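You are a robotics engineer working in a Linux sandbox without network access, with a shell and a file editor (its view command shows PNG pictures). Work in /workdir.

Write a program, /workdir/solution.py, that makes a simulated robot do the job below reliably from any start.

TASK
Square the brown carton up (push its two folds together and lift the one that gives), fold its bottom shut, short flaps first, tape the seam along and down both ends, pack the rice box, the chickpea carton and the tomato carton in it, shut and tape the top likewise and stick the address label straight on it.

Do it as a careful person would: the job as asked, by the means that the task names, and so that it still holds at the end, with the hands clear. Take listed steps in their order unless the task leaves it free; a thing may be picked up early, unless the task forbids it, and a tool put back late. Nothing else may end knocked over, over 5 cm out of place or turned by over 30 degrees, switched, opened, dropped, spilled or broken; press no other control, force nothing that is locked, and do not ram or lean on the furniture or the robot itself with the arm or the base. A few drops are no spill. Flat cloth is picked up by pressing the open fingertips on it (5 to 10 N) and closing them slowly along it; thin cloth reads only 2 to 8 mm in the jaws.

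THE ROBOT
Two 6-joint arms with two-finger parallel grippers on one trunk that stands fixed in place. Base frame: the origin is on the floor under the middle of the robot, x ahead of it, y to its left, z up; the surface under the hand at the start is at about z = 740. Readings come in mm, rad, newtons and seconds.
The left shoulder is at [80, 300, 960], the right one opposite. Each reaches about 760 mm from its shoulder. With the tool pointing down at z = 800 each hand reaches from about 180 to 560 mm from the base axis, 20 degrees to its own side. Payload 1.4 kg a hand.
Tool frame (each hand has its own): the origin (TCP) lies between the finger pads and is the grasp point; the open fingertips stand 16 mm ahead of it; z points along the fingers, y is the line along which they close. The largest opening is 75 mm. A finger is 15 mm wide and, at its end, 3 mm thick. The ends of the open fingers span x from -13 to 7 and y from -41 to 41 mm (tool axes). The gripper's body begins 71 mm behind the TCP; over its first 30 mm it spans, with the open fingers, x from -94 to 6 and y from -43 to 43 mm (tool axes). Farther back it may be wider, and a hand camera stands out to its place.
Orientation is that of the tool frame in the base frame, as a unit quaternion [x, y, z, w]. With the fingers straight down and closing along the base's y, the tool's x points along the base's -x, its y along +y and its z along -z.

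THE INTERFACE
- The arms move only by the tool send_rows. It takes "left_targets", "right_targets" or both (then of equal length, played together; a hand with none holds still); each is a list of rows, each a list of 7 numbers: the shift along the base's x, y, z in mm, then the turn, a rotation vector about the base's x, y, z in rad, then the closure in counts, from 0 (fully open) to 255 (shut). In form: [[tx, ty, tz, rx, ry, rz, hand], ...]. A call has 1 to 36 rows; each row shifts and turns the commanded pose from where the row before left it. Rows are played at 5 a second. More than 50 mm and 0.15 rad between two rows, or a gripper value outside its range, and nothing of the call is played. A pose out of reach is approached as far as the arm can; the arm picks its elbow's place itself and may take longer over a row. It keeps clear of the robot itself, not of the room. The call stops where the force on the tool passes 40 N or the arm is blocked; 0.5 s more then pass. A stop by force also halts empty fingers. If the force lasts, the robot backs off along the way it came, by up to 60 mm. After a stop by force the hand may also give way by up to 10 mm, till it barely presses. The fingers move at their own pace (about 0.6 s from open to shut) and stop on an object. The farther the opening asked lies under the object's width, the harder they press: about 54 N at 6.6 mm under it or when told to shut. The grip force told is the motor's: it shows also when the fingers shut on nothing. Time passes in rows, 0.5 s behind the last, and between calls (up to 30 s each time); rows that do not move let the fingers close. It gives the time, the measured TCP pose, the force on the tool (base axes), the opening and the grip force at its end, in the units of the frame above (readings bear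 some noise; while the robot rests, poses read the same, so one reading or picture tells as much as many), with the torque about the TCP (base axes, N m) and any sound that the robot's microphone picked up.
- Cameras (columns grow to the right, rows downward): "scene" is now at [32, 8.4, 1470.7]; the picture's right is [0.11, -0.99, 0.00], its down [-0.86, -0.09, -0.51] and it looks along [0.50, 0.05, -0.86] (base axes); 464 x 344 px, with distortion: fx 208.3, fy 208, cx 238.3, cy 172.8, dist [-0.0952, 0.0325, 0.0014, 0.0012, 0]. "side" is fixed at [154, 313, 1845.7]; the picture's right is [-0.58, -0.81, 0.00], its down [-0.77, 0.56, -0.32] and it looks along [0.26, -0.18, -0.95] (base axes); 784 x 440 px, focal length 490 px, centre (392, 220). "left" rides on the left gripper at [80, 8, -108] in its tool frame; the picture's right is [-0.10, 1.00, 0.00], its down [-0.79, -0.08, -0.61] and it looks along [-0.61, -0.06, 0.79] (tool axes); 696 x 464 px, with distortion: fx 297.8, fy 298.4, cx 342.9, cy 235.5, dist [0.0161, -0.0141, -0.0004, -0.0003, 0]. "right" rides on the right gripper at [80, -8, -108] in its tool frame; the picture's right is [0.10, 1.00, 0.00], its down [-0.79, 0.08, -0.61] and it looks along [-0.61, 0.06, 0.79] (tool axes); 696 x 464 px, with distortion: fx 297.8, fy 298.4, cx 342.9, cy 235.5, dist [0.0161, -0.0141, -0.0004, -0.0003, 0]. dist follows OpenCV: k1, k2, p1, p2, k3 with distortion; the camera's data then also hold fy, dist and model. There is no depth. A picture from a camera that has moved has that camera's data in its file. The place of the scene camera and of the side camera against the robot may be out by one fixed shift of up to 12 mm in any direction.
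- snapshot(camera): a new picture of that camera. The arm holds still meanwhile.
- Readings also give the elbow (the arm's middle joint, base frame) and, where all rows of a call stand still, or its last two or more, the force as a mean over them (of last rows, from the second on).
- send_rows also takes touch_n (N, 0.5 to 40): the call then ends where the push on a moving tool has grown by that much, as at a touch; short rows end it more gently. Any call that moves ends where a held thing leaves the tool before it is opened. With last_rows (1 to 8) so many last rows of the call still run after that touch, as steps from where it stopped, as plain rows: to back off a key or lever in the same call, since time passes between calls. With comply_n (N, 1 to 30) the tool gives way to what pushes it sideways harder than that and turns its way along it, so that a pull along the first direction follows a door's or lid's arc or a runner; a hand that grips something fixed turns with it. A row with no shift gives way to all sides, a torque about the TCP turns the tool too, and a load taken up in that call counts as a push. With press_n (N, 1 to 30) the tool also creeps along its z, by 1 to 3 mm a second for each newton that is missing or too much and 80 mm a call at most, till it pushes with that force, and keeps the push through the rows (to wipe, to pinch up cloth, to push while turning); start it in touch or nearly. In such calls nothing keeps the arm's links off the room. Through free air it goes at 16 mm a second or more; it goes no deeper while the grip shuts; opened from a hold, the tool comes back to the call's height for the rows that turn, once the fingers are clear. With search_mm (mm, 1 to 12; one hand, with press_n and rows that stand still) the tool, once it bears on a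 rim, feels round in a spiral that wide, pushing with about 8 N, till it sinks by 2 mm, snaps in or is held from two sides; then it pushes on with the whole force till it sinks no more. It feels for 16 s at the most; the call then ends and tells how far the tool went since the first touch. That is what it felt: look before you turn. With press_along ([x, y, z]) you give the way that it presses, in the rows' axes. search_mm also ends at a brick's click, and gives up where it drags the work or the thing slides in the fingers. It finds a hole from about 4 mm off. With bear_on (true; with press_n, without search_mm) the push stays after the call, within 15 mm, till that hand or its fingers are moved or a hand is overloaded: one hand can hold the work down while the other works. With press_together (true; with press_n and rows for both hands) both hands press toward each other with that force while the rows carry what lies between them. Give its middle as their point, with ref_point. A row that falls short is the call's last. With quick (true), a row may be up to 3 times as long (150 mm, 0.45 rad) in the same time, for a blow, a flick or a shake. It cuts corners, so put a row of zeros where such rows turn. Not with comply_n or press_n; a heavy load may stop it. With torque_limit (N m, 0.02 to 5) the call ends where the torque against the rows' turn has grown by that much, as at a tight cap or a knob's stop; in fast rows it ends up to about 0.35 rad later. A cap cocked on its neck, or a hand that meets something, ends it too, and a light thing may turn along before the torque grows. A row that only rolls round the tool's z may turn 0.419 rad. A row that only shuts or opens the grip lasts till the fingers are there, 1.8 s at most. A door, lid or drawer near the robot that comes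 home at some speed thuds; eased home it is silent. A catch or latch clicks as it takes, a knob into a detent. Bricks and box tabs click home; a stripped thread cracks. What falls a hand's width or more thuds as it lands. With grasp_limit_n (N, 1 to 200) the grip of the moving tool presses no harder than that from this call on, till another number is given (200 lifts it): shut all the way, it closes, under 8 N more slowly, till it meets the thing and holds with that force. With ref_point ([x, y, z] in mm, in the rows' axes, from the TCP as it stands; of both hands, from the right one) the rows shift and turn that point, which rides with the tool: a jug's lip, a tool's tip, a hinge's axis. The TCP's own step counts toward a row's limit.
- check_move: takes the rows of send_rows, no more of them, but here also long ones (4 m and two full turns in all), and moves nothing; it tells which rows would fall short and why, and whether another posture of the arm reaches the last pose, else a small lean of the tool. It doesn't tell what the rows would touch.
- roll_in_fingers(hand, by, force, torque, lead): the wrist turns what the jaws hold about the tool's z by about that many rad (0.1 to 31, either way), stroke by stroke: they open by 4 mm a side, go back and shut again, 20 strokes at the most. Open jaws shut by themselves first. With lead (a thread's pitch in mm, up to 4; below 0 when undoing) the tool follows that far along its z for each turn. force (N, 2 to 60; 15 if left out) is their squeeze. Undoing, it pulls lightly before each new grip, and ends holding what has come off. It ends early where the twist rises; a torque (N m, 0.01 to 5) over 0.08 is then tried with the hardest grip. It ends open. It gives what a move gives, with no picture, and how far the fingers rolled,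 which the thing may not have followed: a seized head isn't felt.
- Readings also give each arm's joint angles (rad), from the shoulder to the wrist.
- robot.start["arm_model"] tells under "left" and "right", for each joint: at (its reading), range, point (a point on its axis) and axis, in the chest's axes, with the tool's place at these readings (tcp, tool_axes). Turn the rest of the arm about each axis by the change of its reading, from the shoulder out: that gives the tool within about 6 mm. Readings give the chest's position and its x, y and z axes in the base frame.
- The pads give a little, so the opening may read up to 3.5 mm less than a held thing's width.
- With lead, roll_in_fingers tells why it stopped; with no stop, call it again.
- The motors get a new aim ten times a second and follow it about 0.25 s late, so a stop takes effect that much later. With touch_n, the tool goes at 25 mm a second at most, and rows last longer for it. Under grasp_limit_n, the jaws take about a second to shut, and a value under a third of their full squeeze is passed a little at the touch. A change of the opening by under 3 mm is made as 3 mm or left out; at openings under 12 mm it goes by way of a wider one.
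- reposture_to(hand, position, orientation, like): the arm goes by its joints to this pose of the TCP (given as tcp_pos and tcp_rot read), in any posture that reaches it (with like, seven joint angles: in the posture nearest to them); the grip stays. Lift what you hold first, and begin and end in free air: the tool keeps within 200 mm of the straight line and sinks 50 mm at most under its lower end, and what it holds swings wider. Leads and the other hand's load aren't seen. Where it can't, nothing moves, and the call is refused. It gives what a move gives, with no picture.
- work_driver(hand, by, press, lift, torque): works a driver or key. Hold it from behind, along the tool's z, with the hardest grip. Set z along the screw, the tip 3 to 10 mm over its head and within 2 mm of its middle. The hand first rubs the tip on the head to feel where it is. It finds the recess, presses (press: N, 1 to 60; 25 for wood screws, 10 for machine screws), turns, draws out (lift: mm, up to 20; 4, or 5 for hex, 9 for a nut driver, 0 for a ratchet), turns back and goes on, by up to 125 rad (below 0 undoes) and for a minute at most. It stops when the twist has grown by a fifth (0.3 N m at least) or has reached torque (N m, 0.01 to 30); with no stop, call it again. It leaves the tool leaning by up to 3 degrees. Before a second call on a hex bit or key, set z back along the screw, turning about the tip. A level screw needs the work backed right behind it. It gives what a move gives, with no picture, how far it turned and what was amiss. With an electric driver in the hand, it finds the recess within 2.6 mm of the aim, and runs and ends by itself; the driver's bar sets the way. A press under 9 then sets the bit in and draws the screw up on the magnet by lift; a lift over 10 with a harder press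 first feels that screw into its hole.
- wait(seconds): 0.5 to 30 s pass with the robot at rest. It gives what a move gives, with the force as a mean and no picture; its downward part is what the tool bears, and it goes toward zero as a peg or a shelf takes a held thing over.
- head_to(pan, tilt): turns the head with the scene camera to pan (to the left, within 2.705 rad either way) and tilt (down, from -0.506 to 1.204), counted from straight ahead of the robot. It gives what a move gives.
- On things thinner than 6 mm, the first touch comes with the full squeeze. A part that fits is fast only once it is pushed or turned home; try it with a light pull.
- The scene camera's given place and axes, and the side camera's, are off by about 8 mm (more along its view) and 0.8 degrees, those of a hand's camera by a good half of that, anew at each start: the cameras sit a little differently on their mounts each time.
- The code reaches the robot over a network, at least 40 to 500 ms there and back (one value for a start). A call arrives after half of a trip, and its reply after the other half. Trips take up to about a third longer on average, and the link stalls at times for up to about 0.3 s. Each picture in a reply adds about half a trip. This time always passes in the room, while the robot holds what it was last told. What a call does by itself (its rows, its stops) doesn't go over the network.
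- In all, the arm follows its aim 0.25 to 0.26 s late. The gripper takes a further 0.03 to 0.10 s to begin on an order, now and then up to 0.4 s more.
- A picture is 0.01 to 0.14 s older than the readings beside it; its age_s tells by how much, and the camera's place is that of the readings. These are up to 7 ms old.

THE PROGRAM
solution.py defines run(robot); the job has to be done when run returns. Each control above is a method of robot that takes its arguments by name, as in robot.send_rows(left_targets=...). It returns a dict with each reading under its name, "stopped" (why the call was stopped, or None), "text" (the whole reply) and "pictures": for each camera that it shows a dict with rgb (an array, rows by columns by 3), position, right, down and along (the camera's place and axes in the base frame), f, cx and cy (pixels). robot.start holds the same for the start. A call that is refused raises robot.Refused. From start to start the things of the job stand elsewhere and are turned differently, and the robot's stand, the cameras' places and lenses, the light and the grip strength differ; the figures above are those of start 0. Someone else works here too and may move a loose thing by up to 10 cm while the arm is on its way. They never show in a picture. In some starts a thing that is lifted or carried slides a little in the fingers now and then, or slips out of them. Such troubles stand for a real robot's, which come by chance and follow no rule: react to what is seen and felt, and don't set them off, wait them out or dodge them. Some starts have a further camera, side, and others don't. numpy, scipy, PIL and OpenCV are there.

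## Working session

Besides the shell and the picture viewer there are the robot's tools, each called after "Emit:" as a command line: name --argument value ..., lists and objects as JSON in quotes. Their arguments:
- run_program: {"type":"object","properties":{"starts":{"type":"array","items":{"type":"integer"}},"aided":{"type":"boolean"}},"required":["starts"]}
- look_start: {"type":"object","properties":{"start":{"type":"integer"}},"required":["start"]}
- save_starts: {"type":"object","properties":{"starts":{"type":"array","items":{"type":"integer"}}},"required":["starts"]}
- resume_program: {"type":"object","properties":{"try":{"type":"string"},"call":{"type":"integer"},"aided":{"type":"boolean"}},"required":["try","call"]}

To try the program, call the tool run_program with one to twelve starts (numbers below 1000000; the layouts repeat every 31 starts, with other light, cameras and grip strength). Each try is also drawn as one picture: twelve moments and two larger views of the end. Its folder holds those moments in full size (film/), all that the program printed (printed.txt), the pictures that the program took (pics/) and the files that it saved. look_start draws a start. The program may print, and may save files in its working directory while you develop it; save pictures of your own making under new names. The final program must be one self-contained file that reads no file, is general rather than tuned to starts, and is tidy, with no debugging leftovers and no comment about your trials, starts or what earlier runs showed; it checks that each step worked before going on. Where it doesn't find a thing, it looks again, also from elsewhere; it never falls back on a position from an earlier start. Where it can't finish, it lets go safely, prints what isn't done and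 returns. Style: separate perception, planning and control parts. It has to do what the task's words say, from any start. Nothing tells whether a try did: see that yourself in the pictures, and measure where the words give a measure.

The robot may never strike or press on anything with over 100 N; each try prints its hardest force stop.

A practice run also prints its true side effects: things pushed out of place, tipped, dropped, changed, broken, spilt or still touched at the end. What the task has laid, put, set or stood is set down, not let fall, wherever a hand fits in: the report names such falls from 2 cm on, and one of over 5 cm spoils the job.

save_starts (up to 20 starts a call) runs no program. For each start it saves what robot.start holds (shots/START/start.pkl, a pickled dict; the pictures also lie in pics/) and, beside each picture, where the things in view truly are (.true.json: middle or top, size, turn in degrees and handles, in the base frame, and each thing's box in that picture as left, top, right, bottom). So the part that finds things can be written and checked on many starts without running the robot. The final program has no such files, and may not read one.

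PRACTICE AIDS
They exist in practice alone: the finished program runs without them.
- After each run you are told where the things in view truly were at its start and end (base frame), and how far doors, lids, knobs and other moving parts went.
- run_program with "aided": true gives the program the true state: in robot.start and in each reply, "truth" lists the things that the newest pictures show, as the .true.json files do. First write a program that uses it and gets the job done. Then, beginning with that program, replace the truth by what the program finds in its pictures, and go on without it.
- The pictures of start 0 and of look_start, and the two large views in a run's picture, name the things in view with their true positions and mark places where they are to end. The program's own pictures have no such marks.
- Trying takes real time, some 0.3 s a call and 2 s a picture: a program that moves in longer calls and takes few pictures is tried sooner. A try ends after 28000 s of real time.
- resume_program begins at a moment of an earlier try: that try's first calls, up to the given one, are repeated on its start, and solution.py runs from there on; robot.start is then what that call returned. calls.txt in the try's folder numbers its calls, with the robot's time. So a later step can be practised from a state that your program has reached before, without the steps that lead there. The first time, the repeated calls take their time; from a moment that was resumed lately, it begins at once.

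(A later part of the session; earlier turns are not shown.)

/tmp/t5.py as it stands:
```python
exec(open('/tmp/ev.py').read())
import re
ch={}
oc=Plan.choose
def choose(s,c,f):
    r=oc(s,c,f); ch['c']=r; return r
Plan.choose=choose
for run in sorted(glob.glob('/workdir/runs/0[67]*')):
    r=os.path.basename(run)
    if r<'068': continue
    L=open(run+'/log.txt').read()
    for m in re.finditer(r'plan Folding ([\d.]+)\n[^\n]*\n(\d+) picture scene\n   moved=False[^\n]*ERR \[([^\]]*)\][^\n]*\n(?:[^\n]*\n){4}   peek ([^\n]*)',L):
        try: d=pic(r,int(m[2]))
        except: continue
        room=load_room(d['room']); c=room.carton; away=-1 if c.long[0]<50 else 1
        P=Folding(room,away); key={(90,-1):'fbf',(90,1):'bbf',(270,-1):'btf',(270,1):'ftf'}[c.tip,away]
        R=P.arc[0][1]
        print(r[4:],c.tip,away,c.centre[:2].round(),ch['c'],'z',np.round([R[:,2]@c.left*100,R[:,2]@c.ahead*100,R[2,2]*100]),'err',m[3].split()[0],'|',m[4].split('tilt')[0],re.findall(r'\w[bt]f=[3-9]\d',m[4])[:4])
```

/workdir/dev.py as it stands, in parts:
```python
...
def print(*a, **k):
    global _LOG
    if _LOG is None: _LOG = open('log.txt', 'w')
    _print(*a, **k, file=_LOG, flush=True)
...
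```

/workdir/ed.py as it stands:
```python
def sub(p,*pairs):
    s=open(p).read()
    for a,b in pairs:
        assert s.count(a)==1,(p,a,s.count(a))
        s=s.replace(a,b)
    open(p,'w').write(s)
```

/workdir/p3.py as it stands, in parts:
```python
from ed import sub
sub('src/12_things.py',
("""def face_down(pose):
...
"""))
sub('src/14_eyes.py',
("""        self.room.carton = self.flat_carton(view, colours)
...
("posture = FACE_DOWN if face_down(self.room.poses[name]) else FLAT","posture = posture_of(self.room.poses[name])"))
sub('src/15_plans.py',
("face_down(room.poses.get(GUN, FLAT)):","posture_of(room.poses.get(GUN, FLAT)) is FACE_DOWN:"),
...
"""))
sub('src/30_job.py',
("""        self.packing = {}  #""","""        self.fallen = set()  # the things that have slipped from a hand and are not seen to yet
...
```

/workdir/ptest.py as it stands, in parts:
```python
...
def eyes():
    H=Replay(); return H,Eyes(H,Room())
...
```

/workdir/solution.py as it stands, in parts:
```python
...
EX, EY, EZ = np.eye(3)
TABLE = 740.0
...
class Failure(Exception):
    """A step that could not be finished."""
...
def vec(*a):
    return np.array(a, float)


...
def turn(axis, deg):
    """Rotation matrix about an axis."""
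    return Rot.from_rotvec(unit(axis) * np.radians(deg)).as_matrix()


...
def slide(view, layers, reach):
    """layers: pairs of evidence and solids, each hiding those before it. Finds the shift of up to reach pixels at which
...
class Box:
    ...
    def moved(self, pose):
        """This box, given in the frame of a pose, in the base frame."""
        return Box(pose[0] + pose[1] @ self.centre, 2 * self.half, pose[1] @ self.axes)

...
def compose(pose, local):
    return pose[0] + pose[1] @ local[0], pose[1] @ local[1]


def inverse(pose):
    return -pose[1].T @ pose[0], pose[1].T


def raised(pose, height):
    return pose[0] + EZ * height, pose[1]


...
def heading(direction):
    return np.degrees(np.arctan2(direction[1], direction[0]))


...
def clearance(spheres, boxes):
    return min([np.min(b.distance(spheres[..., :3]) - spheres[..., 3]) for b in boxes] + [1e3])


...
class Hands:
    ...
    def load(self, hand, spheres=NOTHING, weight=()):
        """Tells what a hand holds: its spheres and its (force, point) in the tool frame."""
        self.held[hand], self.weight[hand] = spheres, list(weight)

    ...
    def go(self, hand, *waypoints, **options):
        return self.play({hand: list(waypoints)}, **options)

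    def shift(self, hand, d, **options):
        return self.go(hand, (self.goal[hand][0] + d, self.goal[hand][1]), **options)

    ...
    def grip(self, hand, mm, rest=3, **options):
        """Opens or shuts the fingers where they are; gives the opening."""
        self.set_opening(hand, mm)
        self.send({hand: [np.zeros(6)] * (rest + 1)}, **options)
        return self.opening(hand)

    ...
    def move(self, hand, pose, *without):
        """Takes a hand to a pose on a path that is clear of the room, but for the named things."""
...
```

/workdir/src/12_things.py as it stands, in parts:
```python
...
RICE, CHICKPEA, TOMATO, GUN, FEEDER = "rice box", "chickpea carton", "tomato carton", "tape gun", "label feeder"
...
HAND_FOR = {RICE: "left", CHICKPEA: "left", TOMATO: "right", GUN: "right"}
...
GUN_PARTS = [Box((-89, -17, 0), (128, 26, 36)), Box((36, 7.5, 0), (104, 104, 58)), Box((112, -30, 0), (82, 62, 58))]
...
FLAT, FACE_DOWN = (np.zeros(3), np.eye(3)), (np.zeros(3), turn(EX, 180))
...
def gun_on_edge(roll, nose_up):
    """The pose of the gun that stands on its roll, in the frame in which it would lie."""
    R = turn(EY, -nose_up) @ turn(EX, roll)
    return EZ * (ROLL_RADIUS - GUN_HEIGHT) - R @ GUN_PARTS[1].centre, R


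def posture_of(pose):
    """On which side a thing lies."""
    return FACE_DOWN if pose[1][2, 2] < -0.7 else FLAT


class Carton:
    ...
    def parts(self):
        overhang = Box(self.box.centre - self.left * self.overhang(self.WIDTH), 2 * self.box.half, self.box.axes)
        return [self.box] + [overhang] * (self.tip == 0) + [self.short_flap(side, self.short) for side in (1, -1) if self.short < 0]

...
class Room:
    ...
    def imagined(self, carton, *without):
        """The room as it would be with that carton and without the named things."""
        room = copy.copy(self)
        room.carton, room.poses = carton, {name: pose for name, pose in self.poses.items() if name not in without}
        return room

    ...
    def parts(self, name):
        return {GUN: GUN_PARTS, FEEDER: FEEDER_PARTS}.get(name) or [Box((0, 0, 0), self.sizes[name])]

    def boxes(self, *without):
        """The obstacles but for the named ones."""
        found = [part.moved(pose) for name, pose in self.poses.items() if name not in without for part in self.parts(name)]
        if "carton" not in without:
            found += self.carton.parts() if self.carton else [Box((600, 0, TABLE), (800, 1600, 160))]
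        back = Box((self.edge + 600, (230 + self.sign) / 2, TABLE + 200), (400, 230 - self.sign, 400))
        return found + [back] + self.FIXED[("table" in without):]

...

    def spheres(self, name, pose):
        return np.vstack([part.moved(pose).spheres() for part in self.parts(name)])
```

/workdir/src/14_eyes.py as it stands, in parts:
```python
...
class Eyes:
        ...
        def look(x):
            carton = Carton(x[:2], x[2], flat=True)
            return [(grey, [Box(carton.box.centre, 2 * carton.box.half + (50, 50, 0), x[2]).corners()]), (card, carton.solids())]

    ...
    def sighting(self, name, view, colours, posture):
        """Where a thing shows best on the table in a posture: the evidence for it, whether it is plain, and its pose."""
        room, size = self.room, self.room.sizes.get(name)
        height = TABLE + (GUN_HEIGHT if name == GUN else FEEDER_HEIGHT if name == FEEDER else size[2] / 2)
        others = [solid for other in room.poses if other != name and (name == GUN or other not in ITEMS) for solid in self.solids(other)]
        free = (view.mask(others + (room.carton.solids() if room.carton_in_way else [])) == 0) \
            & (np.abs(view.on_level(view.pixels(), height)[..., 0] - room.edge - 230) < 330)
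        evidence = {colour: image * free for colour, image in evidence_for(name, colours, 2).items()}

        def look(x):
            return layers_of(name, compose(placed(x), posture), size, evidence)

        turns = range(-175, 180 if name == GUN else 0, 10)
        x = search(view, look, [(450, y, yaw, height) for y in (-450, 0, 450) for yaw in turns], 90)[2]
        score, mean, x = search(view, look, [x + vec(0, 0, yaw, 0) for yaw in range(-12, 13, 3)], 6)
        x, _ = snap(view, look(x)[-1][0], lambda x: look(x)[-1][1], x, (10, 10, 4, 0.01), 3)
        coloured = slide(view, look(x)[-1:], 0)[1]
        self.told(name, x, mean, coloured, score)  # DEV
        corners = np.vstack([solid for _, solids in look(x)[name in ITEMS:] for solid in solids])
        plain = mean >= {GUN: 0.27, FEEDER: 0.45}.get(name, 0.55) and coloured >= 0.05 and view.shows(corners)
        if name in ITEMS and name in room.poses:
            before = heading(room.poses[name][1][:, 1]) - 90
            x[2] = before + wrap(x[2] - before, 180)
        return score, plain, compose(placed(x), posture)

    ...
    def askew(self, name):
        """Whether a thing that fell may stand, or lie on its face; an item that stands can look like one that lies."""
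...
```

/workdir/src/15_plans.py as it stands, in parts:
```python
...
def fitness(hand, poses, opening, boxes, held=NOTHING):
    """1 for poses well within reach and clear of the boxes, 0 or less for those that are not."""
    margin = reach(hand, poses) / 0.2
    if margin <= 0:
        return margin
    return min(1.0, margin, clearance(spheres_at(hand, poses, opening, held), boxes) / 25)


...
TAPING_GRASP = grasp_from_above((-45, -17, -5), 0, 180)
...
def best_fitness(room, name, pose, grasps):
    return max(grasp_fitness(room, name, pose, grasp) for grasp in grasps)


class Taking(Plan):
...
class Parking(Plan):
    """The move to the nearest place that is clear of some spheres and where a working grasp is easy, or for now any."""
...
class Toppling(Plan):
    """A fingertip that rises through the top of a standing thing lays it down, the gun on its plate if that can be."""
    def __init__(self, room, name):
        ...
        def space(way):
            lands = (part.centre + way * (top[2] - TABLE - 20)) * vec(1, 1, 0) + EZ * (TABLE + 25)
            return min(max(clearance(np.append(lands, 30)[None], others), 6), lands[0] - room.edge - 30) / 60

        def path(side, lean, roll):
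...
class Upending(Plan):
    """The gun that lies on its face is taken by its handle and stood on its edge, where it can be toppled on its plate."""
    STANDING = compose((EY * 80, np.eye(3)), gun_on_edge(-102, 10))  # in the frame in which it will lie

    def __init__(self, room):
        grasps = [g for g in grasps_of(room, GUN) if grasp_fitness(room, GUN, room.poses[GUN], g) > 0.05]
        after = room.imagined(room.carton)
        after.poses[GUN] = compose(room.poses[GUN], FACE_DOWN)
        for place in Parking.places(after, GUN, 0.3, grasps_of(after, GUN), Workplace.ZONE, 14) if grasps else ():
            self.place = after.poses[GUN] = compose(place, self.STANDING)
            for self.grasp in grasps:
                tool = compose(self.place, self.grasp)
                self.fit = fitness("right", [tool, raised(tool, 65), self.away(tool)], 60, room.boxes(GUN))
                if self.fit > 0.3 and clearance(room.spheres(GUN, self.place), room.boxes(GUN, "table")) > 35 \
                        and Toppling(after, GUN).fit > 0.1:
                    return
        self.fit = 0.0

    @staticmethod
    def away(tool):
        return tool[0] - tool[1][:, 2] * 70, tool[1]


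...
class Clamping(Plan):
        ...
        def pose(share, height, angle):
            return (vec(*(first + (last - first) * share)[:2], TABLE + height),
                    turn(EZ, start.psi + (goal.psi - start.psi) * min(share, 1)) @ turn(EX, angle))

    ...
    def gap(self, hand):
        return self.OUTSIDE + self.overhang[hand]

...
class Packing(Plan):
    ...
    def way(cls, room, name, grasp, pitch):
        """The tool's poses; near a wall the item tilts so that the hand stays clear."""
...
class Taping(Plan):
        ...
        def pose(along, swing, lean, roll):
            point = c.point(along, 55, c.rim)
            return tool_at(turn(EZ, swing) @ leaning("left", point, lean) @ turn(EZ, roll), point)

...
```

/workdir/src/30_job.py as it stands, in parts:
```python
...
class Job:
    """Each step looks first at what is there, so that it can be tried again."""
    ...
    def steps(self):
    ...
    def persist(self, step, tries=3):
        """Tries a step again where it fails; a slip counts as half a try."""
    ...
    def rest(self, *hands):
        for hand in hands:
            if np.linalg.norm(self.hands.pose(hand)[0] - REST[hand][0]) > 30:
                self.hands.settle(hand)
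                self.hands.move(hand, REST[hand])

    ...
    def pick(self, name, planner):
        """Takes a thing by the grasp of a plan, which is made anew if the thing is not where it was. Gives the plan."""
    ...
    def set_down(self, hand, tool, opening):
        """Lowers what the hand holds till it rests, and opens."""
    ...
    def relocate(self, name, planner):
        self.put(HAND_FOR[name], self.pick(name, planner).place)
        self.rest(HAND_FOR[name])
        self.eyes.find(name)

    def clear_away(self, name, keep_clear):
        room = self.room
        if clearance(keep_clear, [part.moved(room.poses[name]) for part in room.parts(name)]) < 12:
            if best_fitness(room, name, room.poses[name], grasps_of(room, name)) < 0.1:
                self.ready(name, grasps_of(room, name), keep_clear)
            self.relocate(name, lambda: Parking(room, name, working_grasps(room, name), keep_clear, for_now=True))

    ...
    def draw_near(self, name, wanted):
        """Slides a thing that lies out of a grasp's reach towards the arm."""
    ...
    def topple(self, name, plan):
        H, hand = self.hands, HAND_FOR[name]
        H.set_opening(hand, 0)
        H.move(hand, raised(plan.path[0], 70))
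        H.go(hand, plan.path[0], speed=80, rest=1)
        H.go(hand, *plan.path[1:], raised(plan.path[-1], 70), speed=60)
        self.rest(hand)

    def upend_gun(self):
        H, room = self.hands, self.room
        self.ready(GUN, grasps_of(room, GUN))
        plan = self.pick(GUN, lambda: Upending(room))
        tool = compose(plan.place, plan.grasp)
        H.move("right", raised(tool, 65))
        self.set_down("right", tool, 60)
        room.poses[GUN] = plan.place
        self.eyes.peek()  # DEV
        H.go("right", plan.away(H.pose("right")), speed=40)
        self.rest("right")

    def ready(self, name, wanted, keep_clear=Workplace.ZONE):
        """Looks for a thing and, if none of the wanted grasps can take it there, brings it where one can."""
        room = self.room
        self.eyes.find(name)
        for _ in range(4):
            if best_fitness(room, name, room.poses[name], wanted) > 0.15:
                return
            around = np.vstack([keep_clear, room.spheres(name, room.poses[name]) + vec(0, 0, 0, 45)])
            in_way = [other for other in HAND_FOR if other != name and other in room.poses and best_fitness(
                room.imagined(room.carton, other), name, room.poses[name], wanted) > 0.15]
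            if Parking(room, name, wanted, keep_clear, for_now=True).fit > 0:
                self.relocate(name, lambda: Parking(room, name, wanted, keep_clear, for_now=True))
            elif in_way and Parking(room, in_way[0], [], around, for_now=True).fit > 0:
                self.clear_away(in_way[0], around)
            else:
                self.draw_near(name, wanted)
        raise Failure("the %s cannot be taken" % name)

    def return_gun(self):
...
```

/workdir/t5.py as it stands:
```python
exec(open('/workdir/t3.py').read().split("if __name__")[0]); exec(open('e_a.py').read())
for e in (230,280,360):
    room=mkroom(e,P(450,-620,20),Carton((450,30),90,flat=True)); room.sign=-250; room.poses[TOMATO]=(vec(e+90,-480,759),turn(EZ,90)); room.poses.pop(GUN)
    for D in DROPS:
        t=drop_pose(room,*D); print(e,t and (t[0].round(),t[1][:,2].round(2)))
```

```bash
cd /workdir; cat > p4.py <<'E'
from ed import sub
sub('src/14_eyes.py',("coloured = slide(view, look(x)[-1:], 0)[1]","coloured = slide(view, look(x)[1:], 0)[1]"))
sub('src/15_plans.py',
("""            lands = (part.centre + way * (top[2] - TABLE - 20)) * vec(1, 1, 0) + EZ * (TABLE + 25)
            return min(max(clearance(np.append(lands, 30)[None], others), 6), lands[0] - room.edge - 30) / 60
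""","""            lands = (part.centre + way * (top[2] - TABLE - 20)) * vec(1, 1, 0) + EZ * (TABLE + 25)
            return min(max(clearance(np.append(lands, 30)[None], others), 6), lands[0] - room.edge - 30 + 60 * min(way[0], 0) * (name == GUN)) / 60
"""),
("""    STANDING = compose((EY * 80, np.eye(3)), gun_on_edge(-102, 10))  # in the frame in which it will lie
""","""    STANDING = compose((EY * 100, np.eye(3)), gun_on_edge(-102, 14))  # in the frame in which it will lie
"""),
("""self.away(tool)], 60, room.boxes(GUN))""","""self.away(tool)], 30, room.boxes(GUN))"""),
("""                        and Toppling(after, GUN).fit > 0.1:""","""                        and Toppling(after, GUN).fit > 0.25:"""),
("""        return tool[0] - tool[1][:, 2] * 70, tool[1]
""","""        return tool[0] - tool[1][:, 2] * vec(70, 70, 0), tool[1]
"""))
sub('src/30_job.py',
("""        self.set_down("right", tool, 60)
        room.poses[GUN] = plan.place
""","""        self.set_down("right", tool, 68)
        room.poses[GUN] = plan.place
"""),
("""        H.go("right", plan.away(H.pose("right")), speed=40)
""","""        H.go("right", plan.away(H.pose("right")), speed=40)
        H.shift("right", EZ * 80, speed=120)
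"""),
("""        for _ in range(4):
            if best_fitness(room, name, room.poses[name], wanted) > 0.15:
                return
            around = np.vstack([keep_clear, room.spheres(name, room.poses[name]) + vec(0, 0, 0, 45)])
            in_way = [other for other in HAND_FOR if other != name and other in room.poses and best_fitness(
                room.imagined(room.carton, other), name, room.poses[name], wanted) > 0.15]
            if Parking(room, name, wanted, keep_clear, for_now=True).fit > 0:
                self.relocate(name, lambda: Parking(room, name, wanted, keep_clear, for_now=True))
            elif in_way and Parking(room, in_way[0], [], around, for_now=True).fit > 0:
                self.clear_away(in_way[0], around)
            else:
                self.draw_near(name, wanted)
        raise Failure("the %s cannot be taken" % name)
""","""        for _ in range(6):
            if best_fitness(room, name, room.poses[name], wanted) > 0.15:
                return
            if Parking(room, name, wanted, keep_clear).fit <= 0 and self.clear_for(name, wanted, keep_clear):
                continue
            if Parking(room, name, wanted, keep_clear, for_now=True).fit > 0:
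                self.relocate(name, lambda: Parking(room, name, wanted, keep_clear, for_now=True))
            else:
                self.draw_near(name, wanted)
        raise Failure("the %s cannot be taken" % name)

    def clear_for(self, name, wanted, keep_clear):
        \"\"\"Takes away a neighbour that keeps a thing from the wanted grasps or from a place for them. False if none does.\"\"\"
        room = self.room
        for other in [other for other in room.poses if other != name and HAND_FOR.get(other) == HAND_FOR[name]]:
            without, place = room.imagined(room.carton, other), room.poses[name]
            if best_fitness(without, name, place, wanted) <= 0.15:
                parking = Parking(without, name, wanted, keep_clear)
                if parking.fit <= 0:
                    continue
                place = parking.place
            around = np.vstack([keep_clear, room.spheres(name, place) + vec(0, 0, 0, 35)])
            if room.gap(other, around) < 12 and Parking(room, other, [], around, for_now=True).fit > 0:
                self.clear_away(other, around)
                return True
        return False
"""),
("""        if clearance(keep_clear, [part.moved(room.poses[name]) for part in room.parts(name)]) < 12:
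""","""        if room.gap(name, keep_clear) < 12:
"""))
sub('src/12_things.py',("""    def spheres(self, name, pose):""","""    def gap(self, name, spheres):
        return clearance(spheres, [part.moved(self.poses[name]) for part in self.parts(name)])

    def spheres(self, name, pose):"""))
sub('src/15_plans.py',("self.away(tool)], 30,","self.away(tool), raised(self.away(tool), 80)], 30,"))
E
python3 p4.py; python3 t3.py | tail -24 | cut -c1-80 | awk 'NR%2==0 || NR<3' ; cat > e_a.py <<'E'
def drop_pose(room,xy,roll,nose,height,heads):
    for r in (0,20,40,60):
      for h in heads:
        for dx,dy in ((0,0),(-r,0),(0,r),(0,-r),(r,0)):
            place=compose((vec(xy[0]+dx,xy[1]+dy,769+height),turn(EZ,h)),gun_on_edge(roll,nose))
            tool=compose(place,TAPING_GRASP)
            if fitness('right',[tool,Upending.away(tool),raised(tool,65)],30,room.boxes(GUN))>0.4 and clearance(room.spheres(GUN,place),room.boxes(GUN,'table'))>20: return tool
DROPS=[((620,-520),-82,14,0,(62,70,50,80,40,90)),((640,-440),-82,14,0,(80,90,70,60)),((560,-420),90,-75,150,(-85,-95,-105))]
def drop(J,k):
    room,H=J.room,J.hands
    J.ready(GUN,[TAPING_GRASP]); J.pick(GUN,lambda: Taking(room,GUN,TAPING_GRASP))
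    tool=drop_pose(room,*DROPS[k])
    if k==2:
        H.move('right',tool); H.go('right',tool,rest=1); H.grip('right',60); H.load('right'); return
    H.move('right',raised(tool,65)); J.set_down('right',tool,68); room.poses[GUN]=compose(tool,inverse(TAPING_GRASP)); print('   put at',room.poses[GUN][0],heading(room.poses[GUN][1][:,0]))
    H.go('right',Upending.away(H.pose('right')),speed=40); H.shift('right',EZ*80); J.rest('right'); J.fallen.add(GUN)
    if J.eyes.askew(GUN) and posture_of(room.poses[GUN]) is FLAT:
        p,R=room.poses[GUN]; print('   stands',p,heading(R[:,0])); c=p+R@GUN_PARTS[1].centre; T=turn(EZ,180); im=room.imagined(room.carton); im.poses[GUN]=(c+T@(p-c),T@R)
        print('=== TO FACE'); J.topple(GUN,Toppling(im,GUN))
def exp(robot):
    J=Job(robot); steps(J,0,0); room=J.room
    for k in (0,2,1):
        print('=== DROP',k); J.persist(lambda: drop(J,k))
        print('=== RECOVER'); J.persist(J.let_go)
    print('=== USE'); J.persist(lambda: J.ready(GUN,[TAPING_GRASP])); print('=== END')
E
python3 t5.py; cat src/*.py dev.py e_a.py > solution.py; python3 -m py_compile solution.py
```

```text
(480, -480, 62) 230 1.0 0.42 (array([ 563., -550.,  793.]), -150) 1.0
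(480, -480, 62) 360 1.0 0.69 (array([ 583., -590.,  793.]), -150) 1.3
(480, -480, 62) 360 1.0 0.69 (array([ 583., -590.,  793.]), -150) 1.7
(450, -550, 20) 360 1.0 0.45 (array([ 566., -599.,  793.]), -120) 1.9
(450, -550, 20) 360 1.0 0.45 (array([ 566., -599.,  793.]), -120) 1.8
(430, -450, -30) 360 0.27 0.43 (array([ 608., -511.,  793.]), -105) 1.4
(430, -450, -30) 360 0.27 0.43 (array([ 608., -511.,  793.]), -105) 1.5
(400, -600, 150) 360 0.83 0.42 (array([ 497., -662.,  793.]), -180) 0.4
(400, -600, 150) 360 0.83 0.42 (array([ 497., -662.,  793.]), -180) 0.4
(450, -420, -120) 360 1.0 0.69 (array([ 606., -539.,  793.]), -120) 0.5
(450, -420, -120) 360 1.0 0.69 (array([ 606., -539.,  793.]), -120) 0.6
(500, -450, 0) 360 -0.78 0.0 () 0.0
(500, -450, 0) 360 -0.78 0.0 () 0.0
230 None
230 None
230 (array([ 561., -375., 1017.]), array([ 1. ,  0.1, -0. ]))
280 None
280 None
280 (array([ 561., -375., 1017.]), array([ 1. ,  0.1, -0. ]))
360 None
360 None
360 (array([ 561., -375., 1017.]), array([ 1. ,  0.1, -0. ]))
```

```bash
cd /workdir && ls && wc -l src/*.py && cat e_a.py && cat t5.py && cat clean.sh mk.sh dryall.sh
```

```text
__pycache__
bo.sh
clean.sh
clean_v14.py
crop.py
dev.py
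dry.py
dryall.sh
e.py
e1.py
e_a.py
e_full.py
e_gun.py
e_label.py
e_r.py
e_x.py
e_y.py
ed.py
ev.py
evc.py
exp_head.py
ey.sh
first.pkl
kin.py
last.sh
lg.sh
lib.py
mk.sh
ov.sh
p1.py
p2.py
p3.py
p4.py
p5.py
pics
plib.py
ptest.py
rl.sh
runs
shots
show.py
show.sh
solution.py
src
src_old
src_v10
src_v11
src_v12
src_v13
src_v14
src_v14b
src_v2
src_v3
src_v4
src_v5
src_v6
src_v7
src_v8
src_v9
start0
t1.py
t10.py
t11.py
t12.py
t13.py
t14.py
t15.py
t16.py
t17.py
t18.py
t19.py
t2.py
t20.py
t21.py
t22.py
t23.py
t24.py
t25.py
t26.py
t27.py
t28.py
t29.py
t3.py
t30.py
t31.py
t32.py
t33.py
t34.py
t35.py
t36.py
t37.py
t38.py
t39.py
t4.py
t40.py
t41.py
t42.py
t43.py
t44.py
t45.py
t46.py
t47.py
t48.py
t49.py
t5.py
t6.py
t60.py
t61.py
t62.py
t63.py
t64.py
t65.py
t66.py
t67.py
t68.py
t69.py
t7.py
t70.py
t8.py
t80.py
t81.py
t82.py
t83.py
t84.py
t85.py
t86.py
t87.py
t88.py
t89.py
t9.py
t90.py
t91.py
t92.py
t_drops.py
t_edge.py
t_rice.py
t_rice2.py
t_rice3.py
t_top.py
tools_mont.py
v
   133 src/00_base.py
   181 src/05_camera.py
   150 src/10_shapes.py
   194 src/12_things.py
   354 src/14_eyes.py
   752 src/15_plans.py
   163 src/20_control.py
   839 src/30_job.py
    16 src/40_run.py
  2782 total
def drop_pose(room,xy,roll,nose,height,heads):
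    for r in (0,20,40,60):
      for h in heads:
        for dx,dy in ((0,0),(-r,0),(0,r),(0,-r),(r,0)):
            place=compose((vec(xy[0]+dx,xy[1]+dy,769+height),turn(EZ,h)),gun_on_edge(roll,nose))
            tool=compose(place,TAPING_GRASP)
            if fitness('right',[tool,Upending.away(tool),raised(tool,65)],30,room.boxes(GUN))>0.4 and clearance(room.spheres(GUN,place),room.boxes(GUN,'table'))>20: return tool
DROPS=[((620,-520),-82,14,0,(62,70,50,80,40,90)),((640,-440),-82,14,0,(80,90,70,60)),((560,-420),90,-75,150,(-85,-95,-105))]
def drop(J,k):
    room,H=J.room,J.hands
    J.ready(GUN,[TAPING_GRASP]); J.pick(GUN,lambda: Taking(room,GUN,TAPING_GRASP))
    tool=drop_pose(room,*DROPS[k])
    if k==2:
        H.move('right',tool); H.go('right',tool,rest=1); H.grip('right',60); H.load('right'); return
    H.move('right',raised(tool,65)); J.set_down('right',tool,68); room.poses[GUN]=compose(tool,inverse(TAPING_GRASP)); print('   put at',room.poses[GUN][0],heading(room.poses[GUN][1][:,0]))
    H.go('right',Upending.away(H.pose('right')),speed=40); H.shift('right',EZ*80); J.rest('right'); J.fallen.add(GUN)
    if J.eyes.askew(GUN) and posture_of(room.poses[GUN]) is FLAT:
        p,R=room.poses[GUN]; print('   stands',p,heading(R[:,0])); c=p+R@GUN_PARTS[1].centre; T=turn(EZ,180); im=room.imagined(room.carton); im.poses[GUN]=(c+T@(p-c),T@R)
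        print('=== TO FACE'); J.topple(GUN,Toppling(im,GUN))
def exp(robot):
    J=Job(robot); steps(J,0,0); room=J.room
    for k in (0,2,1):
        print('=== DROP',k); J.persist(lambda: drop(J,k))
        print('=== RECOVER'); J.persist(J.let_go)
    print('=== USE'); J.persist(lambda: J.ready(GUN,[TAPING_GRASP])); print('=== END')
exec(open('/workdir/t3.py').read().split("if __name__")[0]); exec(open('e_a.py').read())
for e in (230,280,360):
    room=mkroom(e,P(450,-620,20),Carton((450,30),90,flat=True)); room.sign=-250; room.poses[TOMATO]=(vec(e+90,-480,759),turn(EZ,90)); room.poses.pop(GUN)
    for D in DROPS:
        t=drop_pose(room,*D); print(e,t and (t[0].round(),t[1][:,2].round(2)))
#!/bin/bash
cd /workdir; cat src/*.py | grep -v '# DEV' > ${1:-solution.py}; python3 -m py_compile ${1:-solution.py}
#!/bin/bash
# dev build without extra pictures
cd /workdir; cat src/*.py | grep -v -E '(peek\(\)|H\.picture\("[a-z]+"\))  # DEV' > solution.py; cat dev.py e.py >> solution.py
#!/bin/bash
cd /workdir; cat src/*.py dev.py e.py > /tmp/dry_solution.py
one(){ OMP_NUM_THREADS=1 OPENBLAS_NUM_THREADS=1 python3 dry.py $1 > /tmp/dryout_$1.txt 2>&1; }
export -f one
echo ${@:-$(seq 0 30)} | tr ' ' '\n' | xargs -P2 -I{} bash -c 'one {}'
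for i in ${@:-$(seq 0 30)}; do python3 - $i <<'P'
import sys,re
t=open('/tmp/dryout_%s.txt'%sys.argv[1]).read()
low=[f'{a}{b}' for a,b in re.findall(r'plan (\w+) (-?[\d.]+)',t) if float(b)<0.4]
last=re.findall(r'step (\d+)',t)
print(sys.argv[1],'step',last[-1:] ,re.findall(r'edge (\d+)',t),re.findall(r'workplace (\[.*?\])',t),'moves',t.count('Moving'),low,re.findall(r'!!! (\w+\(.*\))\n',t)[:1] or (t[-200:] if '!!!' in t or 'Error' in t else ''),[l[:70] for l in t.split('\n') if re.match(r'\d+ \{',l) and not re.match(r"\d+ \{'(left|right) table': \(-[0-9],",l) and 'REACH\': ((0.0' not in l and '((-0.01), 1,' not in l and '((-0.02), 1,' not in l])
P
done
```

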